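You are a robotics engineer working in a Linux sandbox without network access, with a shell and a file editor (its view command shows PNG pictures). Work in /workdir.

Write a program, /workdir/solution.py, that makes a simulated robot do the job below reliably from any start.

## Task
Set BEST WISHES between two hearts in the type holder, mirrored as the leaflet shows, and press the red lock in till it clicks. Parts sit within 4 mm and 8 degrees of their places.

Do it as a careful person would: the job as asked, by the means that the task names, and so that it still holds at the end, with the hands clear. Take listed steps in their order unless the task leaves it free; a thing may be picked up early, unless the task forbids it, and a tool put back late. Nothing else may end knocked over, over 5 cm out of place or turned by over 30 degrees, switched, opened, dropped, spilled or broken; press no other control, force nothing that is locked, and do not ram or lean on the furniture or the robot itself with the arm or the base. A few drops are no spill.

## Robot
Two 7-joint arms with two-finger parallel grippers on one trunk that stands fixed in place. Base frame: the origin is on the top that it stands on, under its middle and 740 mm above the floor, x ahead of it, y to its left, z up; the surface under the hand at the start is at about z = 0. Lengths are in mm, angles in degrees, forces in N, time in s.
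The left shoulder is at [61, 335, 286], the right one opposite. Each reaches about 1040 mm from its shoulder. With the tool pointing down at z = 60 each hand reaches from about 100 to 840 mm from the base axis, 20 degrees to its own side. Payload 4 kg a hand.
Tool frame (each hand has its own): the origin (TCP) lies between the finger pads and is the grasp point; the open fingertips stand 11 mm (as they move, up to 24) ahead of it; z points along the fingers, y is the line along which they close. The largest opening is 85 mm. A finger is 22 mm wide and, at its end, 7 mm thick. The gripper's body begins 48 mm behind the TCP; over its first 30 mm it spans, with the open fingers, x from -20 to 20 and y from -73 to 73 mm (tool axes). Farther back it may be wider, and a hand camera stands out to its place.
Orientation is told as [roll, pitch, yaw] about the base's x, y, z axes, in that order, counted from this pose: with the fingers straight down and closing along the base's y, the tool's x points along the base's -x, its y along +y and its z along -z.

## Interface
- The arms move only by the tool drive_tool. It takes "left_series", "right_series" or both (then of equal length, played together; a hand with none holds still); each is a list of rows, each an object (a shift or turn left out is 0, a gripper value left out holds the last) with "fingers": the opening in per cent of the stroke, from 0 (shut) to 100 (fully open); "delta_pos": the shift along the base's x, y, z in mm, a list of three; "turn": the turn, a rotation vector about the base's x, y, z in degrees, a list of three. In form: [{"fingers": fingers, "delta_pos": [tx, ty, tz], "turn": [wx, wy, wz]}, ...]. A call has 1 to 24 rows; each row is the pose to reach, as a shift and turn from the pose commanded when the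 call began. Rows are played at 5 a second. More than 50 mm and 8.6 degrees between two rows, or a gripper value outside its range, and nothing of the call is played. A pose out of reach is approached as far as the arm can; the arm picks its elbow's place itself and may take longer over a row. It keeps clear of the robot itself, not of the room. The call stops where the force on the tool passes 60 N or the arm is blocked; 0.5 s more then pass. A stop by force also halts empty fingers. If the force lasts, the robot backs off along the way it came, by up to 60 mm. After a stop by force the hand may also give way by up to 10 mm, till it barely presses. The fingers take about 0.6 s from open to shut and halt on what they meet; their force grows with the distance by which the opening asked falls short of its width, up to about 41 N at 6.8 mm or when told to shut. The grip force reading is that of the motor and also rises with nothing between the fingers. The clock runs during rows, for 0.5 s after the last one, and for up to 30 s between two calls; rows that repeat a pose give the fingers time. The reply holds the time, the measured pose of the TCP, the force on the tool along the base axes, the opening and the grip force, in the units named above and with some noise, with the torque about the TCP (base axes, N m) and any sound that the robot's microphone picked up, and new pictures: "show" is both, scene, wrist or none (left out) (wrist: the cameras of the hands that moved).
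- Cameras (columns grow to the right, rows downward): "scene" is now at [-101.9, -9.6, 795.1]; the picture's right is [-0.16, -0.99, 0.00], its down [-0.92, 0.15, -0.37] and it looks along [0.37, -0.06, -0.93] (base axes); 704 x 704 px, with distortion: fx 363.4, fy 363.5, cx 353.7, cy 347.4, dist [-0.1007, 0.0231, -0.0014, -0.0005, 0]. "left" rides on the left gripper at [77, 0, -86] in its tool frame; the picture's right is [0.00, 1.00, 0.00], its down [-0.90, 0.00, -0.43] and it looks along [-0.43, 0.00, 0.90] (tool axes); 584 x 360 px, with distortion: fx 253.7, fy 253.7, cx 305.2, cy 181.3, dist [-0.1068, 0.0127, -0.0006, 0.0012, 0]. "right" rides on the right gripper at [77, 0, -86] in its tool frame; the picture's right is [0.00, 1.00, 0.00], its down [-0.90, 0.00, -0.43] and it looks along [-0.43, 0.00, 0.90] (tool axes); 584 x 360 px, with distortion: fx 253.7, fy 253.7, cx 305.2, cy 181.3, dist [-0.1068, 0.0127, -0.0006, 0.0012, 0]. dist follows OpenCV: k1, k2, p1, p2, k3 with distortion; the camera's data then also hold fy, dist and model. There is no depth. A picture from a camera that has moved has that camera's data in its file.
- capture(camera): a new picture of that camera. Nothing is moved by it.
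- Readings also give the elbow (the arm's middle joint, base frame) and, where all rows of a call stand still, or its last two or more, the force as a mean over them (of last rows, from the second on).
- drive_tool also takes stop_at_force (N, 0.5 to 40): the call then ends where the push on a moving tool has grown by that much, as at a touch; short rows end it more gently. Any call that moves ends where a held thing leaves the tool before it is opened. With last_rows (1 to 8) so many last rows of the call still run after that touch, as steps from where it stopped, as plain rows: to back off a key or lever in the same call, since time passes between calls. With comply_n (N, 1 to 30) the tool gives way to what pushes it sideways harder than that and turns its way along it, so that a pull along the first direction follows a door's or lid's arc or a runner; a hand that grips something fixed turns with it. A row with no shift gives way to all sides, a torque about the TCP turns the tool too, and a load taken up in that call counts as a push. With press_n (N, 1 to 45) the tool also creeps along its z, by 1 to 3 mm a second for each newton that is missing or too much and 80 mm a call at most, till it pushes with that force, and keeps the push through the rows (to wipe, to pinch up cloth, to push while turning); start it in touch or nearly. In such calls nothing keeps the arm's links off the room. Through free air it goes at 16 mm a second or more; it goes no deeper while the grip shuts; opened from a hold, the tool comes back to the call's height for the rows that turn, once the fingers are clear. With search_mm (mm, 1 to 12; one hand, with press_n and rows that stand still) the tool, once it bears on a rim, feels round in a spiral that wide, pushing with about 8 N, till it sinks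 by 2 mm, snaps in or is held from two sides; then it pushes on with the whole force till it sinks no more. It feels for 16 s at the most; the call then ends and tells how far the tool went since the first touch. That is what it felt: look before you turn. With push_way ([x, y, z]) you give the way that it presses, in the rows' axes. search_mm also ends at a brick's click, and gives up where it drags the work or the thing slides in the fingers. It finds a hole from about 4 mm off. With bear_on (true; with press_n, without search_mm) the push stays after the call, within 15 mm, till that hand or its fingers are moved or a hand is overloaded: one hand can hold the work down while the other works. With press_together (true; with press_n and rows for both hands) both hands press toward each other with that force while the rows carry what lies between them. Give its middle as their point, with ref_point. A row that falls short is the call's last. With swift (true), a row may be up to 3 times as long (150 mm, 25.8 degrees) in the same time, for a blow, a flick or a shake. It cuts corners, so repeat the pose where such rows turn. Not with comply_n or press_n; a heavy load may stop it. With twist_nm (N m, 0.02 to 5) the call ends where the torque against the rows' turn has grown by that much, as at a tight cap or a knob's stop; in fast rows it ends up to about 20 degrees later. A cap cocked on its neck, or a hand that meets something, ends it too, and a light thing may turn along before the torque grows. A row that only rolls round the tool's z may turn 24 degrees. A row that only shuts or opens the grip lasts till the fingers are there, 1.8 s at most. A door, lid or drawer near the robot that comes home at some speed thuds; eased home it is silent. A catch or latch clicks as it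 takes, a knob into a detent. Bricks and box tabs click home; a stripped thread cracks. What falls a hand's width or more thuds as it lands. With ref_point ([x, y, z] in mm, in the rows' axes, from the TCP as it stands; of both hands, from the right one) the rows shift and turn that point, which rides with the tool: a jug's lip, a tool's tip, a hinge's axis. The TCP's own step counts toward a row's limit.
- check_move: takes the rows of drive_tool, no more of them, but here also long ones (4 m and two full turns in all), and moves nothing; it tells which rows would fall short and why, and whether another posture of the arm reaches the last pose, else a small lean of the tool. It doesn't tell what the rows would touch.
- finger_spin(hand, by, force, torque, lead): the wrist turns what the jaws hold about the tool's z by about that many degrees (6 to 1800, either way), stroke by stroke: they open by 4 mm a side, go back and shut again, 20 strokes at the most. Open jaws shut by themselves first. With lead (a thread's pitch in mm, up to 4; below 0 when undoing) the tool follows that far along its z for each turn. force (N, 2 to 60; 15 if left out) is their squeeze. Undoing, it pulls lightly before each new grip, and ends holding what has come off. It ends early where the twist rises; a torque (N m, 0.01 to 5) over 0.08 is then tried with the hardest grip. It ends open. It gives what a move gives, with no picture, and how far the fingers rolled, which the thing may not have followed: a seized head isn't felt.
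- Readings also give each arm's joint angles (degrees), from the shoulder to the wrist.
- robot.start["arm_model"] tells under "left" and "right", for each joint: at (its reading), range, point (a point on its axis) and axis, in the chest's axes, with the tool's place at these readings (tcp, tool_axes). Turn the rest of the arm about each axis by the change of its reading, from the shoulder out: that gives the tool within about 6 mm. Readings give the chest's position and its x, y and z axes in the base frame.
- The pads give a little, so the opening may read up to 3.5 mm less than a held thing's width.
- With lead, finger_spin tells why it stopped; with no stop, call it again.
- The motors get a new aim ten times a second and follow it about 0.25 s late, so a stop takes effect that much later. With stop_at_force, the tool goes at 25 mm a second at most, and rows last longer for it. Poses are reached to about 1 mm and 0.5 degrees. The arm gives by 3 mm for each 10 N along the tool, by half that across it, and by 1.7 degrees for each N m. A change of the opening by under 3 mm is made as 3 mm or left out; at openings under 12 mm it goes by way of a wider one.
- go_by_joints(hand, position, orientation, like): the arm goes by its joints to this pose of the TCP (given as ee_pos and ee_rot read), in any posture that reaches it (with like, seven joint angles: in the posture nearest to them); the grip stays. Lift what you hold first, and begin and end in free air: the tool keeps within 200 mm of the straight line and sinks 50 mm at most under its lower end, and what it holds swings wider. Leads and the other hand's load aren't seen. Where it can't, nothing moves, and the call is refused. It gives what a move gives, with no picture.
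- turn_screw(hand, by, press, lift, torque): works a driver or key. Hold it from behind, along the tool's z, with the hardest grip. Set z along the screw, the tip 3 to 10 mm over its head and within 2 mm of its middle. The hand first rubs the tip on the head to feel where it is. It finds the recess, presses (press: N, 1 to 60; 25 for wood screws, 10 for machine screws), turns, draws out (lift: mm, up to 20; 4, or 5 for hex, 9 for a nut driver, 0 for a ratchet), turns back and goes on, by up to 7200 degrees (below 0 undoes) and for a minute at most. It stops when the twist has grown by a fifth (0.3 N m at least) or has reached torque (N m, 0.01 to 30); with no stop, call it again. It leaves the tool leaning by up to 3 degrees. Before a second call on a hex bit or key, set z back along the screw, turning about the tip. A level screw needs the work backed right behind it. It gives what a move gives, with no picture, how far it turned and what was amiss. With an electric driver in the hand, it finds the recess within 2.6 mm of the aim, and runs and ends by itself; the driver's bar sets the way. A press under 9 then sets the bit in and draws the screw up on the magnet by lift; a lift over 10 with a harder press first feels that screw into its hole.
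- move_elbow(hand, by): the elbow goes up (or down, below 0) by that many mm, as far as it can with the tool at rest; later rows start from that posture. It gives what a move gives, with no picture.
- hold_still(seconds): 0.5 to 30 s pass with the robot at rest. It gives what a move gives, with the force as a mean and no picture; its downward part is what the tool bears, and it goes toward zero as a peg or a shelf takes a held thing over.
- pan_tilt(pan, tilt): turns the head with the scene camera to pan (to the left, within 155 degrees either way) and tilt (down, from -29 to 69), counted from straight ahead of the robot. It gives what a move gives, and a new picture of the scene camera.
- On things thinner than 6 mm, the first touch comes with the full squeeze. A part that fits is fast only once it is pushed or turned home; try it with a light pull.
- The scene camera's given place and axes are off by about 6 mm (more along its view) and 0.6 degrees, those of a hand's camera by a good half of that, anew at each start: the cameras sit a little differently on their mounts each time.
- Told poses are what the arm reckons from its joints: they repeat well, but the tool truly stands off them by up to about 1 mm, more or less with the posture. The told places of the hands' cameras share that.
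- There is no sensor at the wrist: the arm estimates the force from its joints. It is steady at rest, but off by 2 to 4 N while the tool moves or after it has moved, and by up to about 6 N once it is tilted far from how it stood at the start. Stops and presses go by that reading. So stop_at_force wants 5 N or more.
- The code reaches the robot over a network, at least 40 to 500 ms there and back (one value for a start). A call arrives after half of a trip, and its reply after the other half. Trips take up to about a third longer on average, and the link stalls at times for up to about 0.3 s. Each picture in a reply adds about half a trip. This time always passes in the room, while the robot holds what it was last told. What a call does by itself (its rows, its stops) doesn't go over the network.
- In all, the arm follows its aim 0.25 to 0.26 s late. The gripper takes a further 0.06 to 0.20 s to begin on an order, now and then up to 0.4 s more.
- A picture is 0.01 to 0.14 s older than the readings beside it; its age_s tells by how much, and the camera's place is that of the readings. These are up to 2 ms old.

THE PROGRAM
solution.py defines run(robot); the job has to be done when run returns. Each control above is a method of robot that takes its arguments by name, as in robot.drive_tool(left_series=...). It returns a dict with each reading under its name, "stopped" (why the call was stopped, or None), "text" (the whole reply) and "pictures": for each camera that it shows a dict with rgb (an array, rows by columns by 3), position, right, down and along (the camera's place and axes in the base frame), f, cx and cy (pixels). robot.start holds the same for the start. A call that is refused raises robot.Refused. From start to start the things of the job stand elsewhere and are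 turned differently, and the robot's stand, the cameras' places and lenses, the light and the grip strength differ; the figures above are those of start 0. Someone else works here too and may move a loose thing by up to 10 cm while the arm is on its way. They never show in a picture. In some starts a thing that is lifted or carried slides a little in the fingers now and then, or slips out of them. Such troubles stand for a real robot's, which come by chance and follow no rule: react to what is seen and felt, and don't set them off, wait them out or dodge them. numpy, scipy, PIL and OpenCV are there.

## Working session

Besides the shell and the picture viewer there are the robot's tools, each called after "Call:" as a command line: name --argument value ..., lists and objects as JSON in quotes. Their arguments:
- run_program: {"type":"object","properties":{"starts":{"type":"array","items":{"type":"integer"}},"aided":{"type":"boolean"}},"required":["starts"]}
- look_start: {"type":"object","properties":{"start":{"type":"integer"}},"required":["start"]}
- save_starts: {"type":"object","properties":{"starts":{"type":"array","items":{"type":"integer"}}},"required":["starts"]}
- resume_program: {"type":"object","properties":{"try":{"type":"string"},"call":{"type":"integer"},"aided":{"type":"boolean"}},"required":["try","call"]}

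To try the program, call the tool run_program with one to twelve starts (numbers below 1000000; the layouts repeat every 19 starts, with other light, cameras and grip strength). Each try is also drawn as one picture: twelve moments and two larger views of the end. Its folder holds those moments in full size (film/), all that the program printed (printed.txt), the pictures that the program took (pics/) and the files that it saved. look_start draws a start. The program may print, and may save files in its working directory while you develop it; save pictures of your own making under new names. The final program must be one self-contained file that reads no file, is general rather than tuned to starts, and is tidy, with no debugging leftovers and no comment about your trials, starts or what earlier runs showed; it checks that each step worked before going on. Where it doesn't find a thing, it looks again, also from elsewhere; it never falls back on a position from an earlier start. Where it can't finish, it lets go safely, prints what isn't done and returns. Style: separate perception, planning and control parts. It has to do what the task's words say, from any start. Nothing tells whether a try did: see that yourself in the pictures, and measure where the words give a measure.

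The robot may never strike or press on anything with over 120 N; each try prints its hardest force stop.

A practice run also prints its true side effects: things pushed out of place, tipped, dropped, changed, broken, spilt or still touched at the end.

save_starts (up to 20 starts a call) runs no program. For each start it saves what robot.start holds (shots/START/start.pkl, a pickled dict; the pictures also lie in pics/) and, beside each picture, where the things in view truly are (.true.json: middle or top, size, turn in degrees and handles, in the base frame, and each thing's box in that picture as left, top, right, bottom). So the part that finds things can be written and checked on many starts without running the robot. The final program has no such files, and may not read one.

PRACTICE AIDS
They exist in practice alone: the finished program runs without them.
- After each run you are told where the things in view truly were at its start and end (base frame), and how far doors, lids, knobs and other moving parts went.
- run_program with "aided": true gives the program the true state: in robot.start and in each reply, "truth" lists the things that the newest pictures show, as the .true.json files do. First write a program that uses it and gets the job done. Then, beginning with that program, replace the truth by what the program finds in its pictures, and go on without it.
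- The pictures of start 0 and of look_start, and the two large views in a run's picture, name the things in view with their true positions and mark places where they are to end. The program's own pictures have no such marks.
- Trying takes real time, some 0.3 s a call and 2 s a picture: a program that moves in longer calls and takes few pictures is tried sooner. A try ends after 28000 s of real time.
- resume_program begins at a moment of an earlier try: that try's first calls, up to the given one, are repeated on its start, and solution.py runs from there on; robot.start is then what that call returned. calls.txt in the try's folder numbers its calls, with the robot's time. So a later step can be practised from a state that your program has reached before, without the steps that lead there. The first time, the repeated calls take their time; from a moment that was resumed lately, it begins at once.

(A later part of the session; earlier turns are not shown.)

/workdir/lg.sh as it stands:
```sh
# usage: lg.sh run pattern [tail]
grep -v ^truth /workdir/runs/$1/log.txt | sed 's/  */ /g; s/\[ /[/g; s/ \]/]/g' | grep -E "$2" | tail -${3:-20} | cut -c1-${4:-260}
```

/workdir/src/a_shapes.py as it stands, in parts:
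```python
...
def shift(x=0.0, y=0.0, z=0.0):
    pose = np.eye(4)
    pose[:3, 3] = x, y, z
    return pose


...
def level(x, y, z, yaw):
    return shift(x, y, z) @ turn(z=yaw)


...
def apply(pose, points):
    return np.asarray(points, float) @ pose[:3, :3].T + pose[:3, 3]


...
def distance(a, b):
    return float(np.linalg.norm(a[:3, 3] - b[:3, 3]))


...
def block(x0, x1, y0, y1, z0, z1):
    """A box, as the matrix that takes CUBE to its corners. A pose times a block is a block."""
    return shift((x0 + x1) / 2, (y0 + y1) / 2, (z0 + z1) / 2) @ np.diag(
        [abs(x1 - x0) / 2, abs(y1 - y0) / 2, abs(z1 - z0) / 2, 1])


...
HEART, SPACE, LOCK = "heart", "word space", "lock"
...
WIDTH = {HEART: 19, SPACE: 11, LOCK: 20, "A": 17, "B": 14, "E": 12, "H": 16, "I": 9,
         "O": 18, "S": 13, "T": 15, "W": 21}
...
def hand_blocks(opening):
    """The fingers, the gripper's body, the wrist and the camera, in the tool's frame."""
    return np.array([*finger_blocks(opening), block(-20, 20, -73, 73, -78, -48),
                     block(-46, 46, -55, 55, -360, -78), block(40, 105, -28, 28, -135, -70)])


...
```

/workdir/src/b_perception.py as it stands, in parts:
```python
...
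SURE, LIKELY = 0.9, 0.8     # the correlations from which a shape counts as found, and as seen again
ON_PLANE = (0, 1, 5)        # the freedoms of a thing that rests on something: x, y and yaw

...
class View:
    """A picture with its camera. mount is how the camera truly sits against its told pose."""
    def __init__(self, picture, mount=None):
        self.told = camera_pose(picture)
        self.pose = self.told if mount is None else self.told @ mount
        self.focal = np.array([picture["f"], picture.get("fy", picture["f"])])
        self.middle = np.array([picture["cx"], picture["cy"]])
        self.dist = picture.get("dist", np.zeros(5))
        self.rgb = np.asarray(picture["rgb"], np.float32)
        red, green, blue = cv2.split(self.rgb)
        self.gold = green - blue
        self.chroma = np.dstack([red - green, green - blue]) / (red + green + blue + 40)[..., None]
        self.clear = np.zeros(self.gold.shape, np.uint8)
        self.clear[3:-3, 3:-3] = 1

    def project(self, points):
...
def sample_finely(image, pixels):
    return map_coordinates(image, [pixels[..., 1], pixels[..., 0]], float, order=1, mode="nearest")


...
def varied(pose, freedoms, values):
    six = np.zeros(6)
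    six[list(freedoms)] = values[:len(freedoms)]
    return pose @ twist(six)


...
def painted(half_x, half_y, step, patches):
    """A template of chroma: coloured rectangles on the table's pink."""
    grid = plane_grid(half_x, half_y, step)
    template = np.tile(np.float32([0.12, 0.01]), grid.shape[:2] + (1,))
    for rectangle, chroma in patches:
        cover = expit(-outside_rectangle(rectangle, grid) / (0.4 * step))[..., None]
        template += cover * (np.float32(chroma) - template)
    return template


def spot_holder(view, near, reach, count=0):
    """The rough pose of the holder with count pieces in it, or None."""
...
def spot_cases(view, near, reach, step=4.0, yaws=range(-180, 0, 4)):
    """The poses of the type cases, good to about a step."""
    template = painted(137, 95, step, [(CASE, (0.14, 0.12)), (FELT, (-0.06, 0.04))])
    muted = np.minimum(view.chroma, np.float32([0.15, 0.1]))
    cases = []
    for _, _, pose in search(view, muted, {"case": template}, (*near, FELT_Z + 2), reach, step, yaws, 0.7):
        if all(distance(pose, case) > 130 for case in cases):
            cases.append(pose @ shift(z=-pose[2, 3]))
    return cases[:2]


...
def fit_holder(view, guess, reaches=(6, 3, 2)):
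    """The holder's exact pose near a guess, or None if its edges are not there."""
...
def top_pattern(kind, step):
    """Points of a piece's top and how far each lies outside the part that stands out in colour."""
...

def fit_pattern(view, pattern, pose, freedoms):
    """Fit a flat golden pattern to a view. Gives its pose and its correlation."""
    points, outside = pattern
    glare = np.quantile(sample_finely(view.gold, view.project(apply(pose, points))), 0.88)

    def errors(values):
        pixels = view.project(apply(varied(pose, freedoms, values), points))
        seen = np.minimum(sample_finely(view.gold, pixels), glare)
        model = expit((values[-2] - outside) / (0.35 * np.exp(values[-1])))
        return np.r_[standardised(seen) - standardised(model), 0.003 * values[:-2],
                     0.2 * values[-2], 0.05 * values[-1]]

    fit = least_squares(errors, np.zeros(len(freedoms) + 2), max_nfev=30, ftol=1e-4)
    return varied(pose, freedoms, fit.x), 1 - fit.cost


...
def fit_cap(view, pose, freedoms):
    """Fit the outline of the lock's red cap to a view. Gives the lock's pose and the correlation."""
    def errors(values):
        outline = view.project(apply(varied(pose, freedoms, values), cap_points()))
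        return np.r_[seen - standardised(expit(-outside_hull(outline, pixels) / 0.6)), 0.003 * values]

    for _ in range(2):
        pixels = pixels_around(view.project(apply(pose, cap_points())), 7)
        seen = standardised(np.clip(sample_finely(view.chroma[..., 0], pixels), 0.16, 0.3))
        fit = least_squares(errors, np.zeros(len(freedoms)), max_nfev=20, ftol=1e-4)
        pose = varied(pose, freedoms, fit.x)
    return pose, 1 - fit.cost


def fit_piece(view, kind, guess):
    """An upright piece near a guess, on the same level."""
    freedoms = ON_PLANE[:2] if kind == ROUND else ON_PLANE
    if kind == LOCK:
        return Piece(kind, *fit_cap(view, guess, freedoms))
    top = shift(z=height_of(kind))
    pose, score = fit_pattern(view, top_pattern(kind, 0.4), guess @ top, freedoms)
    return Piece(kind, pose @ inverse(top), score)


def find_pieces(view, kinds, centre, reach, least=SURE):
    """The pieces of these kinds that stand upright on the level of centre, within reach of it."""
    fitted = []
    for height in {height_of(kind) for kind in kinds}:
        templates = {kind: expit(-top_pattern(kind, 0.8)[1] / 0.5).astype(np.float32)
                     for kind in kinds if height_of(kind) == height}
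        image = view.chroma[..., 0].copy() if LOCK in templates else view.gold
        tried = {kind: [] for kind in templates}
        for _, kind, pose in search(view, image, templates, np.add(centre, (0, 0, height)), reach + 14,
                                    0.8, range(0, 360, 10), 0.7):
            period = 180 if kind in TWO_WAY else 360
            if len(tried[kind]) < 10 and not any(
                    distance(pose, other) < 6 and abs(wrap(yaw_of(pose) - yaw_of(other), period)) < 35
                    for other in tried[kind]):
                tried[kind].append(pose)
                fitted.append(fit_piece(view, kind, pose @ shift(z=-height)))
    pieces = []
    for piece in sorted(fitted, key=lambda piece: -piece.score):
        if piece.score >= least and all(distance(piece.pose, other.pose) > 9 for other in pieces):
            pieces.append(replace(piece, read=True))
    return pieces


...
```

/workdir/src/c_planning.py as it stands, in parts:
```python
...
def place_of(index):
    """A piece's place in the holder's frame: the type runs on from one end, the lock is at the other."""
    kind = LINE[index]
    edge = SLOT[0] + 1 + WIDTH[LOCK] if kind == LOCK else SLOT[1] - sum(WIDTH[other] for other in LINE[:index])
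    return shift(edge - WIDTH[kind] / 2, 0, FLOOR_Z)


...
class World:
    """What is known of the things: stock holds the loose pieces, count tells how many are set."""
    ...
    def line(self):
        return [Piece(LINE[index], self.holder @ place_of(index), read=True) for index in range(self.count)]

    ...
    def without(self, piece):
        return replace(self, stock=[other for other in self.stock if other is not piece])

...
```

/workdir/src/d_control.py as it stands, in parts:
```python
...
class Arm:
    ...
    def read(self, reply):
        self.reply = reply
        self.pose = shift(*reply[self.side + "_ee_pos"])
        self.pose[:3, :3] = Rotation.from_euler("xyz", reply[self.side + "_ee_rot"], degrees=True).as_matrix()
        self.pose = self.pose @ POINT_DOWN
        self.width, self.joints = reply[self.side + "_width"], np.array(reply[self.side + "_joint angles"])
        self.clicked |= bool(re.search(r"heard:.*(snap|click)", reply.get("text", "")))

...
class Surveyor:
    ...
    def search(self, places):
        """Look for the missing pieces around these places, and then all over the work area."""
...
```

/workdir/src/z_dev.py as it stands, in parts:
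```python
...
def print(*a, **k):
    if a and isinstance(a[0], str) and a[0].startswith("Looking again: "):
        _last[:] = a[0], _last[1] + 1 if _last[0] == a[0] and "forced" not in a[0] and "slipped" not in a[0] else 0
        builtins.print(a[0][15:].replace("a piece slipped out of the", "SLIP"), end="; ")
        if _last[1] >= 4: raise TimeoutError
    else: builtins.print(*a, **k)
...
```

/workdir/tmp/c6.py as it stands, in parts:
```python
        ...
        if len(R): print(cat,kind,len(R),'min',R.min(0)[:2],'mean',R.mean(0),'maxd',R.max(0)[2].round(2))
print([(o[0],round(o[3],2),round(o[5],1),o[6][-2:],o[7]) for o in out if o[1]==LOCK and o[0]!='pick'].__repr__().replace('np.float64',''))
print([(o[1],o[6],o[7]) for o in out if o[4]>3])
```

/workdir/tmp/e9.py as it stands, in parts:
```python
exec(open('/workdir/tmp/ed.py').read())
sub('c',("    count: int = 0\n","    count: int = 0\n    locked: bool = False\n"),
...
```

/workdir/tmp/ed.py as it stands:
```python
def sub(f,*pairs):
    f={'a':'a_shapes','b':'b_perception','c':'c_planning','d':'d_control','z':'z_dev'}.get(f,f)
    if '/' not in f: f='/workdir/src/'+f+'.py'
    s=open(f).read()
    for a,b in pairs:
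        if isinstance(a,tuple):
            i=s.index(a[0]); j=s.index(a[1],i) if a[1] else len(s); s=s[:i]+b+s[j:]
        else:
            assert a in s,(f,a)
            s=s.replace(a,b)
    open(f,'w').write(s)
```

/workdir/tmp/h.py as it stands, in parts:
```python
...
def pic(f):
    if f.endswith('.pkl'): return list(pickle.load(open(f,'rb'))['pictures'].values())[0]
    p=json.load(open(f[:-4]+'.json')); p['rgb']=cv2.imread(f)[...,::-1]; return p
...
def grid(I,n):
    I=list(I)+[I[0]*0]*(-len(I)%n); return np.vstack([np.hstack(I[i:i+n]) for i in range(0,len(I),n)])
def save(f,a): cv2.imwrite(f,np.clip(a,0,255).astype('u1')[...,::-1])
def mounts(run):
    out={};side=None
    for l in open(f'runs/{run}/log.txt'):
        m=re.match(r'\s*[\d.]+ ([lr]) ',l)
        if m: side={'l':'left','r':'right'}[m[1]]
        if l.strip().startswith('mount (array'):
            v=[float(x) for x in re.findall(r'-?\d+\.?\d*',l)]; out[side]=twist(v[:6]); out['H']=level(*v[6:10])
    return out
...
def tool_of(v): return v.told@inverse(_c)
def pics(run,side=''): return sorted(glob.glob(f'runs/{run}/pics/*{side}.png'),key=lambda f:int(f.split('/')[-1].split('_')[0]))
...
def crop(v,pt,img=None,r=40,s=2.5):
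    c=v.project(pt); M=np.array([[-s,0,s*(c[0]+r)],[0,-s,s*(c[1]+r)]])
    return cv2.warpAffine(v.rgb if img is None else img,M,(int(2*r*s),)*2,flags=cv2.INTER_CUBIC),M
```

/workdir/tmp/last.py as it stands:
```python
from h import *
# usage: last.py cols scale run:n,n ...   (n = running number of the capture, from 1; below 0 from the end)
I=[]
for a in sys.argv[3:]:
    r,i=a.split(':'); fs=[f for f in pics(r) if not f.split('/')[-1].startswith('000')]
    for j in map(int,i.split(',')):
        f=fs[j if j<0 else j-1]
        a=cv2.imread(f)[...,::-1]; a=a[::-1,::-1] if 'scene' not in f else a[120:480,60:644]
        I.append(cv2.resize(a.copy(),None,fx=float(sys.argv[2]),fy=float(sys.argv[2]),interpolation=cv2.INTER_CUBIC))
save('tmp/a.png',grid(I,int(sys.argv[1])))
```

```bash
cd /workdir && sh lg.sh 020_start25 'look left (conf|insert|pick|.*survey_holder|.*calib)' 1000 100 | awk '{printf "%s:%s ", substr($3,1,4), $4}'; echo; sh lg.sh 020_start25 'FALLEN|look left look_from<inspect|TROUBLE' 10000 150 | grep -A12 "slipped" | grep -v "^--"; python3 tmp/last.py 3 0.9 020_start25:2,3,4,5,18,19,20,21,22
```

```text
look:2 look:3 look:4 look:5 pick:165 pick:166 conf:167 conf:168 inse:169 
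TROUBLE 3 a piece slipped out of the left hand
 look left look_from<inspect<search 257
 look left look_from<inspect<search 258
 look left look_from<inspect<search 259
 look left look_from<inspect<search 260
 FALLEN 5 ['S', 'W', 'E', 'heart', 'A'] [292. 193. 15.] -> ('S', [291.8, 194.9, 12.5], 'zaxis', [0.07, 1.0, 0.0], 86, 0.74, False) []
 look left look_from<inspect<search 261
 look left look_from<inspect<search 262
 look left look_from<inspect<search 263
 look left look_from<inspect<search 264
 FALLEN 5 ['S', 'W', 'E', 'heart', 'A'] [355. 161. 15.] -> ('W', [355.3, 163.2, 17.1], 'zaxis', [0.0, 0.0, 1.0], -109, 0.97, True) []
 look left look_from<inspect<search 266
 look left look_from<inspect<search 267
```

View /workdir/tmp/a.png

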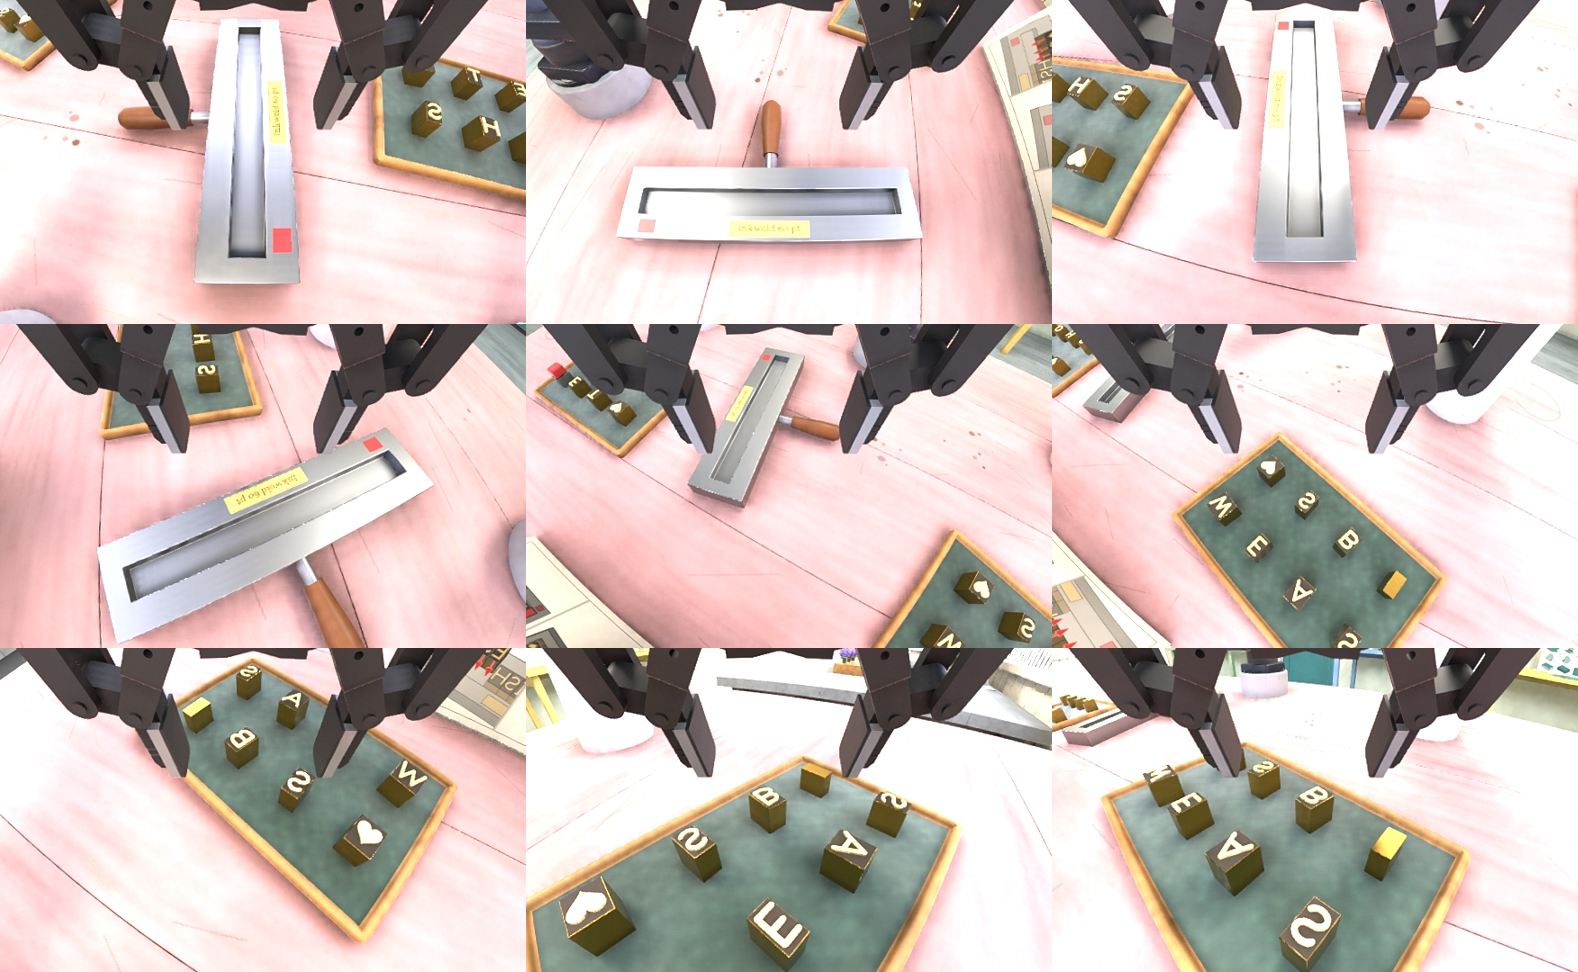

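```bash
cd /workdir && cat > tmp/e10.py <<'E'
exec(open('/workdir/tmp/ed.py').read())
sub('b',("        self.gold = green - blue\n","        self.gold, self.shine, self.burnt = green - blue, green - 0.4 * blue, red > 250\n"),
("    muted = np.minimum(view.chroma, np.float32([0.15, 0.1]))\n","    muted = np.minimum(view.chroma, np.float32([0.15, 0.1]))\n    muted[view.burnt, 0] = TABLE_CHROMA[0]\n"),
("np.float32([0.12, 0.01])","np.float32(TABLE_CHROMA)"),
("ON_PLANE = (0, 1, 5) ","TABLE_CHROMA = (0.12, 0.01)\nON_PLANE = (0, 1, 5) "),
(("def fit_pattern","        model = expit"),'''def top_image(view, kind):
    """The picture's channel in which the top of such a piece stands out."""
    return {SPACE: view.gold, LOCK: view.chroma[..., 0]}.get(kind, view.shine)


def fit_top(view, kind, pose, freedoms):
    """Fit the flat pattern of a piece's top to a view. Gives its pose and its correlation."""
    (points, outside), image = top_pattern(kind, 0.4), top_image(view, kind)
    glare = np.quantile(sample_finely(image, view.project(apply(pose, points))), 0.88)

    def errors(values):
        pixels = view.project(apply(varied(pose, freedoms, values), points))
        seen = np.minimum(sample_finely(image, pixels), glare)
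'''),
("fit_pattern(view, top_pattern(kind, 0.4), guess @ top, freedoms)","fit_top(view, kind, guess @ top, freedoms)"),
("        image = view.chroma[..., 0].copy() if LOCK in templates else view.gold\n","        image = top_image(view, next(iter(templates))).copy()\n"),
("sample_finely(view.chroma[..., 0], pixels)","sample_finely(top_image(view, LOCK), pixels)"),
)
E
python3 tmp/e10.py; cat > tmp/d3.py <<'E'
from h import *
import h
def entries(r):
    M=mounts(r); fs=[f for f in pics(r) if not f.split('/')[-1].startswith('000')]; H=None; n=None; cnt=0; out=[]; pk=0
    for l in open(f'runs/{r}/log.txt'):
        m=re.match(r'\s*look (left|right) (\S+) (\d+)',l)
        if m: side,who,n=m[1],m[2],int(m[3]); base=(fs[n-1],M[side],w)
        m=re.search(r' w ([\d.]+) j',l)
        if m: w=round(float(m[1]))
        m=re.match(r'STEP done \S+ (\d+)',l)
        if m: cnt=int(m[1])
        m=re.match(r'\s*holder \[([^]]*)\]',l)
        if m: H=level(*map(float,m[1].split())); out.append(('hover' if 'survey' in who else 'hclose',*base,H,cnt))
        if l.strip().startswith('found') and 'survey_case' in who and cnt==0:
            F=eval(l.strip()[6:])
            if len(F)==8: out.append(('case',*base,F))
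        m=re.match(r'\s*piece (pick|stands_in_place) (.*?) ([\d.]+) d.*inH \[([^]]*)\]',l)
        if m and who.startswith(('pick','insert')) and float(m[3])>.6:
            out.append(('hand' if w<23 else m[1][:4],*base,m[2],H@level(*map(float,m[4].split()))))
    return out
def view(e,g):
    p=pic(e[1]); p['rgb']=np.clip(p['rgb']*g,0,255).round(); v=View(p,e[2]); return v.without(tool_of(v)@hand_blocks(e[3])[:7])
if __name__=='__main__':
  E=[e for r in('020_start20','020_start24','020_start27','020_start28','017_start12') for e in entries(r)]
  for g in(1.0,1.8):
    for b in(1,.6,.4,0):
        o={}
        for e in E:
            if e[0] in('hand','pick','stan') and e[4] not in(SPACE,LOCK):
                v=view(e,g); v.shine=v.rgb[...,1]-b*v.rgb[...,2]; p=fit_piece(v,e[4],e[5])
                o.setdefault(e[0],[]).append((p.score,*((p.pose-e[5])[:3,3]@tool_of(v)[:3,:2])))
        print(g,b,*[f"{k} min {np.min(a,0)[0]:.2f} mean {np.mean(a,0)} sd {np.std(a,0)[1]:.2f} |" for k,a in o.items()],flush=True)
E
python3 tmp/d3.py
```

```text
1.0 1 pick min 0.94 mean [ 0.97 -0.   -0.  ] sd 0.01 | hand min 0.66 mean [ 0.92 -0.02 -0.01] sd 0.07 | stan min 0.76 mean [ 0.94 -0.01 -0.  ] sd 0.05 |
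1.0 0.6 pick min 0.97 mean [ 0.98 -0.05  0.  ] sd 0.04 | hand min 0.77 mean [ 0.91 -0.02 -0.02] sd 0.14 | stan min 0.84 mean [ 0.96  0.02 -0.  ] sd 0.15 |
1.0 0.4 pick min 0.97 mean [ 0.98 -0.06  0.01] sd 0.04 | hand min 0.77 mean [ 0.9  -0.01 -0.02] sd 0.17 | stan min 0.84 mean [ 0.95  0.04 -0.  ] sd 0.17 |
1.0 0 pick min 0.96 mean [ 0.98 -0.07  0.01] sd 0.05 | hand min 0.74 mean [ 0.89  0.02 -0.02] sd 0.20 | stan min 0.81 mean [ 0.94  0.06 -0.  ] sd 0.20 |
1.8 1 pick min -0.27 mean [ 0.67 -0.08 -0.02] sd 0.10 | hand min 0.66 mean [ 0.92 -0.02 -0.  ] sd 0.08 | stan min -0.30 mean [ 0.42 -0.22  0.  ] sd 0.33 |
1.8 0.6 pick min 0.80 mean [ 0.96 -0.04  0.  ] sd 0.04 | hand min 0.77 mean [ 0.91 -0.02 -0.01] sd 0.14 | stan min 0.61 mean [ 0.88  0.04 -0.  ] sd 0.15 |
1.8 0.4 pick min 0.87 mean [ 0.97 -0.05  0.  ] sd 0.05 | hand min 0.77 mean [ 0.9  -0.01 -0.02] sd 0.17 | stan min 0.76 mean [ 0.91  0.07 -0.  ] sd 0.17 |
1.8 0 pick min 0.92 mean [ 0.98 -0.06  0.  ] sd 0.05 | hand min 0.74 mean [ 0.89  0.01 -0.02] sd 0.20 | stan min 0.77 mean [ 0.92  0.08 -0.  ] sd 0.20 |
```

```bash
cd /workdir && cat > tmp/d4.py <<'E'
from d3 import *
E=[e for r in('020_start20','020_start24','020_start27','020_start28','017_start12') for e in entries(r)]
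for g in map(float,sys.argv[1:]):
    o={}
    def add(k,x): o.setdefault(k,[]).append(x)
    for e in E:
        v=view(e,g)
        if e[0] in('hand','pick','stan') and e[4] in(SPACE,LOCK) and (e[0],e[4])!=('hand',LOCK): add(e[0]+e[4][0],fit_piece(v,e[4],e[5]).score)
        if e[0] in('hover','hclose'):
            w=World(holder=e[4],count=e[5]); hid=[p.body for p in w.line()]
            if e[0]=='hclose': hid.append(tool_of(v)@block(-12,12,-11,11,5,35))
            H=fit_holder(v.without(hid),e[4]@shift(.5,.5,0)); add(e[0],H is not None)
            if H is not None: add(e[0]+'-d',-distance(H@place_of(min(e[5],13)),e[4]@place_of(min(e[5],13))))
        if e[0]=='hover' and e[5]==14:
            add('spot',spot_holder(v,e[4][:2,3],260,14) is not None)
            for p in w.line(): add('line'+(p.kind[0] if p.kind in(SPACE,LOCK) else 'L'),fit_piece(v,p.kind,p.pose).score)
        if e[0]=='case':
            c=np.mean([p for _,p,_ in e[4]],0)[:3]; C=spot_cases(v,c[:2],180,3,range(-130,-40,2)); add('case',len(C)>0)
            F=find_pieces(v,WIDTH,c,125); add('found8',sorted(p.kind for p in F)==sorted(k for k,_,_ in e[4])); add('fscore',min(p.score for p in F))
            if len(F)!=8: print([(p.kind,round(p.score,2)) for p in F])
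    print(g,' | '.join(f"{k} {np.min(a):.2f}/{np.mean(a):.2f}" for k,a in o.items()),flush=True)
E
(python3 tmp/d4.py 1 1.8 > tmp/o1 &  python3 tmp/d4.py 0.6 1.5 > tmp/o2; wait); cat tmp/o1 tmp/o2 | sed 's/np.float64//g'
```

```text
1.0 hover 1.00/1.00 | hover-d -0.04/-0.02 | case 1.00/1.00 | found8 1.00/1.00 | fscore 0.97/0.98 | hclose 1.00/1.00 | hclose-d -0.19/-0.02 | pickw 0.97/0.97 | handw 0.80/0.91 | stanw 0.84/0.94 | pickl 0.84/0.96 | stanl 0.67/0.80 | spot 1.00/1.00 | lineL 0.93/0.98 | linew 0.82/0.89 | linel 0.76/0.90
[('A', (0.95)), ('heart', (0.95)), ('W', (0.95)), ('S', (0.94)), ('E', (0.93)), ('S', (0.91))]
[('T', (0.99)), ('heart', (0.98)), ('E', (0.98)), ('O', (0.97)), ('H', (0.97)), ('I', (0.97)), ('S', (0.97))]
[('A', (0.98)), ('W', (0.98)), ('heart', (0.98)), ('E', (0.97)), ('S', (0.97)), ('B', (0.97)), ('S', (0.96))]
[('T', (0.98)), ('heart', (0.98)), ('O', (0.98)), ('H', (0.97)), ('S', (0.97)), ('E', (0.97)), ('I', (0.96))]
[('word space', (0.98)), ('heart', (0.97)), ('A', (0.97)), ('W', (0.97)), ('S', (0.96)), ('S', (0.96)), ('E', (0.95))]
[('O', (0.98)), ('T', (0.97)), ('I', (0.97)), ('heart', (0.97)), ('H', (0.97)), ('E', (0.96)), ('S', (0.91))]
1.8 hover 1.00/1.00 | hover-d -0.28/-0.14 | case 1.00/1.00 | found8 0.00/0.33 | fscore 0.91/0.95 | hclose 1.00/1.00 | hclose-d -1.30/-0.23 | pickw 0.97/0.97 | handw 0.80/0.91 | stanw 0.11/0.71 | pickl 0.60/0.89 | stanl 0.59/0.72 | spot 1.00/1.00 | lineL 0.83/0.95 | linew 0.89/0.95 | linel 0.53/0.76
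0.6 hover 1.00/1.00 | hover-d -0.16/-0.04 | case 1.00/1.00 | found8 1.00/1.00 | fscore 0.96/0.97 | hclose 0.00/0.89 | hclose-d -0.22/-0.05 | pickw 0.97/0.97 | handw 0.80/0.91 | stanw 0.84/0.94 | pickl 0.81/0.94 | stanl 0.65/0.78 | spot 1.00/1.00 | lineL 0.93/0.98 | linew 0.82/0.89 | linel 0.72/0.89
1.5 hover 1.00/1.00 | hover-d -0.28/-0.07 | case 1.00/1.00 | found8 1.00/1.00 | fscore 0.94/0.97 | hclose 1.00/1.00 | hclose-d -0.43/-0.10 | pickw 0.97/0.97 | handw 0.80/0.91 | stanw 0.68/0.85 | pickl 0.69/0.94 | stanl 0.67/0.78 | spot 1.00/1.00 | lineL 0.86/0.97 | linew 0.83/0.92 | linel 0.75/0.87
```

```bash
cd /workdir && cat runs/01[6-8]*/log.txt runs/020*/log.txt | grep -o "heard: [a-z ,]*" | sort | uniq -c; for r in runs/018* runs/020*; do echo -n "${r#runs/} "; grep "stands_in_place lock" $r/log.txt | head -4 | sed 's/.*lock \([0-9.]*\) d.*inH \[ *\([-0-9.]*\).*/\2(\1)/' | tr '\n' ' '; echo; done; cat > tmp/d5.py <<'E'
from d3 import *
E=[e for r in('020_start20','020_start21','020_start24','020_start27','020_start28','017_start12') for e in entries(r)]
R=[]
for g in(1,1.8):
  for e in E:
    if e[0] in('pick','stan') and e[4]==LOCK: pose=e[5]
    elif e[0]=='hover' and e[5]==14: pose=e[4]@place_of(13)
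    elif e[0]=='case' and any(k==LOCK for k,_,_ in e[4]): pose=level(*[p for k,p,_ in e[4] if k==LOCK][0])
    else: continue
    R.append((e,g,fit_piece(view(e,1),LOCK,pose).pose))
pickle.dump(R,open('tmp/locks2.pkl','wb'))
S=sorted(((fit_piece(view(e,g),LOCK,p).score,i) for i,(e,g,p) in enumerate(R)))[:24:3]
print([(round(float(s),2),R[i][0][0],R[i][1]) for s,i in S])
V=[(view(*R[i][:2]),apply(R[i][2],(0,0,24))) for s,i in S]
save('tmp/a.png',grid([crop(v,p,r=32,s=2.8)[0] for v,p in V]+[crop(v,p,np.dstack([v.chroma[...,0]*700]*3),r=32,s=2.8)[0] for v,p in V],8))
E
python3 tmp/d5.py
```

```text
     16 heard: snap
018_start11 
018_start14 -94.41(0.904) 
018_start17 -94.88(0.884) -94.81(0.869) -94.26(0.877) 
018_start2 
018_start4 -95.02(0.752) -95.09(0.896) 
018_start6 -92.9(0.779) -94.(0.82) -93.52(0.842) 
020_start19 -92.56(0.98) -92.99(0.892) -92.3(0.979) -91.95(0.98) 
020_start20 -93.03(0.974) -95.35(0.868) -94.88(0.855) 
020_start21 -93.87(0.977) 
020_start22 -93.73(0.932) 
020_start23 -93.91(0.808) -94.9(0.798) -93.83(0.803) 
020_start24 -94.18(0.665) -92.84(0.971) -93.04(0.97) 
020_start25 
020_start26 -94.41(0.953) 
020_start27 -93.85(0.958) 
020_start28 -94.99(0.832) 
[(0.48, 'case', 1.8), (0.53, 'hover', 1.8), (0.59, 'stan', 1.8), (0.61, 'hover', 1.8), (0.64, 'stan', 1.8), (0.67, 'stan', 1), (0.74, 'stan', 1), (0.77, 'hover', 1.8)]
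```

View /workdir/tmp/a.png

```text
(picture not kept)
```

```bash
cd /workdir && wc -l src/*.py && cat b.sh && cat src/a_shapes.py
```

```text
  275 src/a_shapes.py
  511 src/b_perception.py
  421 src/c_planning.py
  616 src/d_control.py
   81 src/z_dev.py
 1904 total
cd /workdir; cat src/[a-d]_*.py > solution.py; [ "$1" = final ] || cat src/z_dev.py $1 >> solution.py; python3 -c "import solution"
"""Set "heart BEST WISHES heart" in the type holder and press the spring lock home.

The file has five parts: geometry, the shapes of the things, perception, planning and control.
Lengths are in mm, angles in degrees, forces in N. Poses are 4 x 4 matrices in the base frame.

The holder's frame lies on the table under the middle of its slot, with y toward the handle.
A piece's frame lies in the middle of its foot, with y toward the top of its letter.
"""
import itertools
import math
import re
from collections import Counter
from contextlib import suppress
from copy import copy
from dataclasses import dataclass, field, replace
from functools import lru_cache

import cv2
import numpy as np
from scipy.ndimage import map_coordinates
from scipy.optimize import least_squares
from scipy.spatial.transform import Rotation
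from scipy.special import expit


# ======================================================================================
# Geometry
# ======================================================================================

def shift(x=0.0, y=0.0, z=0.0):
    pose = np.eye(4)
    pose[:3, 3] = x, y, z
    return pose


def turn(x=0.0, y=0.0, z=0.0):
    pose = np.eye(4)
    pose[:3, :3] = cv2.Rodrigues(np.radians([x, y, z]))[0]
    return pose


def level(x, y, z, yaw):
    return shift(x, y, z) @ turn(z=yaw)


def twist(six):
    return shift(*six[:3]) @ turn(*six[3:])


def inverse(pose):
    return np.linalg.inv(pose)


def apply(pose, points):
    return np.asarray(points, float) @ pose[:3, :3].T + pose[:3, 3]


def yaw_of(pose):
    """The heading of a pose, taken from its y axis, so that it serves for the tool too."""
    return math.degrees(math.atan2(-pose[0, 1], pose[1, 1]))


def wrap(angle, period=360.0):
    return (angle + period / 2) % period - period / 2


def turn_between(start, end):
    """The rotation vector, about the base's axes, that takes one pose's axes to the other's."""
    return Rotation.from_matrix(end[:3, :3] @ start[:3, :3].T).as_rotvec(degrees=True)


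def distance(a, b):
    return float(np.linalg.norm(a[:3, 3] - b[:3, 3]))


def level_distance(a, b):
    """How far apart two points are, seen from above."""
    return math.dist(a[:2], b[:2])


def angle(a, b):
    return float(np.linalg.norm(turn_between(a, b)))


def unit(vectors):
    return vectors / (np.linalg.norm(vectors, axis=-1, keepdims=True) + 1e-12)


def angle_about(axis, start, end):
    return math.degrees(math.atan2(np.cross(start, end) @ axis, start @ end))


def lattice(xs, ys, zs):
    return np.array(list(itertools.product(xs, ys, zs)), float)


CUBE = lattice((-1, 1), (-1, 1), (-1, 1))
CUBE_TURNS = [turn(*vector).round() for vector in Rotation.create_group("O").as_rotvec(degrees=True)]


def block(x0, x1, y0, y1, z0, z1):
    """A box, as the matrix that takes CUBE to its corners. A pose times a block is a block."""
    return shift((x0 + x1) / 2, (y0 + y1) / 2, (z0 + z1) / 2) @ np.diag(
        [abs(x1 - x0) / 2, abs(y1 - y0) / 2, abs(z1 - z0) / 2, 1])


def gap_between(blocks, others):
    """The least gap between two sets of blocks, by separating axes; below 0 where they overlap."""
    a, b = (m[..., :3, :].swapaxes(-1, -2).reshape(-1, 4, 3)
            for m in np.broadcast_arrays(np.array(blocks)[:, None], np.array(others)[None]))
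    edges = np.concatenate([a[:, :3], b[:, :3]], 1)
    crossed = np.cross(a[:, :3, None], b[:, None, :3]).reshape(-1, 9, 3) + (0, 0, 1e-6)
    axes = unit(np.concatenate([edges, crossed], 1))
    apart = np.abs(axes @ (a - b)[:, 3, :, None])[..., 0] - np.abs(axes @ edges.swapaxes(1, 2)).sum(2)
    return float(apart.max(1).min())


def plane_grid(half_x, half_y, step):
    """Points of the plane z = 0 as rows by columns by 3, with the origin in the middle."""
    nx, ny = int(half_x / step), int(half_y / step)
    x, y = np.meshgrid(np.arange(-nx, nx + 1) * step, np.arange(-ny, ny + 1) * step)
    return np.stack([x, y, np.zeros_like(x)], -1).astype(float)


# ======================================================================================
# The shapes of the things
# ======================================================================================

HEART, SPACE, LOCK = "heart", "word space", "lock"
LINE = (HEART, *"BEST", SPACE, *"WISHES", HEART, LOCK)      # from the holder's +x end on
WIDTH = {HEART: 19, SPACE: 11, LOCK: 20, "A": 17, "B": 14, "E": 12, "H": 16, "I": 9,
         "O": 18, "S": 13, "T": 15, "W": 21}
SPARES = ("A", "O")
TWO_WAY = {SPACE, LOCK, "H", "I", "O", "S"}                 # the same after half a turn
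ROUND = "O"                                                 # its face does not tell its heading
BODY_DEPTH, BODY_HEIGHT, RELIEF_HEIGHT, STROKE = 21.0, 20.0, 22.25, 2.3
CAP_WIDTH, CAP_DEPTH, CAP_RADIUS, CAP_FOOT, LOCK_HEIGHT = 17.8, 18.6, 3.0, 16.0, 31.5

RIM_Z, FLOOR_Z, CASE_RIM_Z, FELT_Z = 20.0, 12.0, 11.0, 6.0
HOLDER_TOP = (-119.2, 119.2, -29.9, 29.9)                   # rectangles as x0, x1, y0, y1
SLOT = (-105.4, 105.4, -10.95, 10.95)
LABEL = (-30.1, 30.1, -27.05, -15.1)
RED_MARK = (-102.8, -88.55, -26.2, -15.05)
HANDLE = (-11.0, 11.0, 30.0, 106.0)
CASE = (-117.5, 117.5, -75.0, 75.0)
FELT = (-111.5, 111.5, -69.0, 69.0)
LEAFLET_HALF_WIDTH, LEAFLET_LENGTH, LEAFLET_LEAN = 210.0, 295.0, 26.0

STROKE_OF_JAWS, PAD_HALF_WIDTH, TIP_AHEAD = 85.0, 11.0, 23.5
POINT_DOWN = turn(y=180)


def arc(x, y, rx, ry, start, end):
    t = np.radians(np.linspace(start, end, 25))
    return list(zip(x + rx * np.cos(t), y + ry * np.sin(t)))


def letter_strokes(letter):
    """The middle lines of a letter's strokes, mirrored as they are on the type."""
    h = 6.75
    return {
        "A": [[(-6.5, -h), (0, h), (6.5, -h)], [(-4.5, -2.7), (4.5, -2.7)]],
        "B": [[(5, -h), (5, h), *arc(0, 3.51, 4.15, 3.24, 90, 270), (5, 0.27),
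               *arc(0, -3.24, 5, 3.51, 90, 270), (5, -h)]],
        "E": [[(-4, h), (4, h), (4, -h), (-4, -h)], [(4, 0.27), (-2.75, 0.27)]],
        "H": [[(-6, h), (-6, -h)], [(6, h), (6, -h)], [(-6, 0), (6, 0)]],
        "I": [[(-2, h), (2, h)], [(0, h), (0, -h)], [(-2, -h), (2, -h)]],
        "O": [arc(0, 0, 7, h, 0, 360)],
        "S": [arc(0, h / 2, 4.5, h / 2, 153, -90) + arc(0, -h / 2, 4.5, h / 2, 90, 333)],
        "T": [[(-5.5, h), (5.5, h)], [(0, h), (0, -h)]],
        "W": [[(-8.5, h), (-4.4, -h), (0, 4.6), (4.4, -h), (8.5, h)]],
    }[letter]


def heart_outline():
    t = np.linspace(0, 2 * np.pi, 61)
    y = 13 * np.cos(t) - 5 * np.cos(2 * t) - 2 * np.cos(3 * t) - np.cos(4 * t)
    return np.stack([8 * np.sin(t) ** 3, y / 2 + 1.3], -1)


def distance_to_lines(lines, points):
    starts = np.concatenate([np.array(line)[:-1] for line in lines])
    spans = np.concatenate([np.diff(line, axis=0) for line in lines])
    offsets = points[..., None, :2] - starts
    share = np.clip((offsets * spans).sum(-1) / ((spans ** 2).sum(-1) + 1e-12), 0, 1)
    return np.linalg.norm(offsets - share[..., None] * spans, axis=-1).min(-1)


def outside_rectangle(rectangle, points):
    """How far points lie outside a rectangle; below 0 inside it."""
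    x0, x1, y0, y1 = rectangle
    x, y = points[..., 0], points[..., 1]
    return np.maximum(np.maximum(x0 - x, x - x1), np.maximum(y0 - y, y - y1))


def outside_relief(kind, points):
    """How far points of a type's face lie outside its bright relief; below 0 on it."""
    if kind != HEART:
        return distance_to_lines(letter_strokes(kind), points) - STROKE / 2
    outline = heart_outline().astype(np.float32)
    inside = [cv2.pointPolygonTest(outline, (x, y), True) for x, y, _ in points.reshape(-1, 3)]
    return -np.reshape(inside, points.shape[:-1])


def height_of(kind):
    return {SPACE: BODY_HEIGHT, LOCK: LOCK_HEIGHT}.get(kind, RELIEF_HEIGHT)


def body_of(kind):
    return block(-WIDTH[kind] / 2, WIDTH[kind] / 2, -BODY_DEPTH / 2, BODY_DEPTH / 2, 0, height_of(kind))


def tray_blocks(outer, inner, floor, rim):
    """The floor and the four walls of a tray."""
    (x0, x1, y0, y1), (u0, u1, v0, v1) = outer, inner
    walls = ((x0, u0, y0, y1), (u1, x1, y0, y1), (x0, x1, y0, v0), (x0, x1, v1, y1))
    return [block(*outer, 0, floor)] + [block(*wall, 0, rim) for wall in walls]


@lru_cache(None)
def finger_blocks(opening):
    """The pads, the fingers behind them and their knuckles, in the tool's frame."""
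    return np.array([block(-half, half, side * opening / 2, side * (opening / 2 + thick), *along)
                     for half, thick, along in ((PAD_HALF_WIDTH, 7.5, (-14, TIP_AHEAD)),
                                                (8, 13, (-14, 17)), (18, 40, (-48, -12)))
                     for side in (-1, 1)])


@lru_cache(None)
def hand_blocks(opening):
    """The fingers, the gripper's body, the wrist and the camera, in the tool's frame."""
    return np.array([*finger_blocks(opening), block(-20, 20, -73, 73, -78, -48),
                     block(-46, 46, -55, 55, -360, -78), block(40, 105, -28, 28, -135, -70)])


TABLE_BLOCK = block(-1000, 2000, -2000, 2000, -100, 0)
HOLDER_BLOCKS = np.array(tray_blocks(HOLDER_TOP, SLOT, FLOOR_Z, RIM_Z) + [block(*HANDLE, 0, RIM_Z + 1)])
CASE_BLOCKS = np.array(tray_blocks(CASE, FELT, FELT_Z, CASE_RIM_Z))
LEAFLET_SHEET, LEAFLET_BLOCK = (                            # without and with the room of its stand
    turn(x=-LEAFLET_LEAN) @ block(-LEAFLET_HALF_WIDTH, LEAFLET_HALF_WIDTH, 0, depth, 0, LEAFLET_LENGTH)
    for depth in (2, 170))
POST_BLOCK = block(-45, 45, -45, 45, 0, 330)                # the foot of an arm or of the head's mast


@dataclass(eq=False)
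class Piece:
    kind: str
    pose: np.ndarray
    score: float = 0.0
    read: bool = False      # whether it has been recognised by its top, standing upright

    @property
    def body(self):
        return self.pose @ body_of(self.kind)

    @property
    def middle(self):
        return self.body[:3, 3]

    @property
    def lowest(self):
        return apply(self.body, CUBE)[:, 2].min()

    @property
    def upright(self):
        return self.pose[2, 2] > 0.999

    def look_alike(self, quarters):
        """The space or the lock, turned between sides that differ by only a millimetre."""
        centre = shift(z=BODY_HEIGHT / 2)
        turned = turn(x=90 * quarters) if self.kind == SPACE else turn(z=90 * quarters)
        return replace(self, pose=self.pose @ centre @ turned @ inverse(centre),
                       read=self.read and self.kind == LOCK)
```

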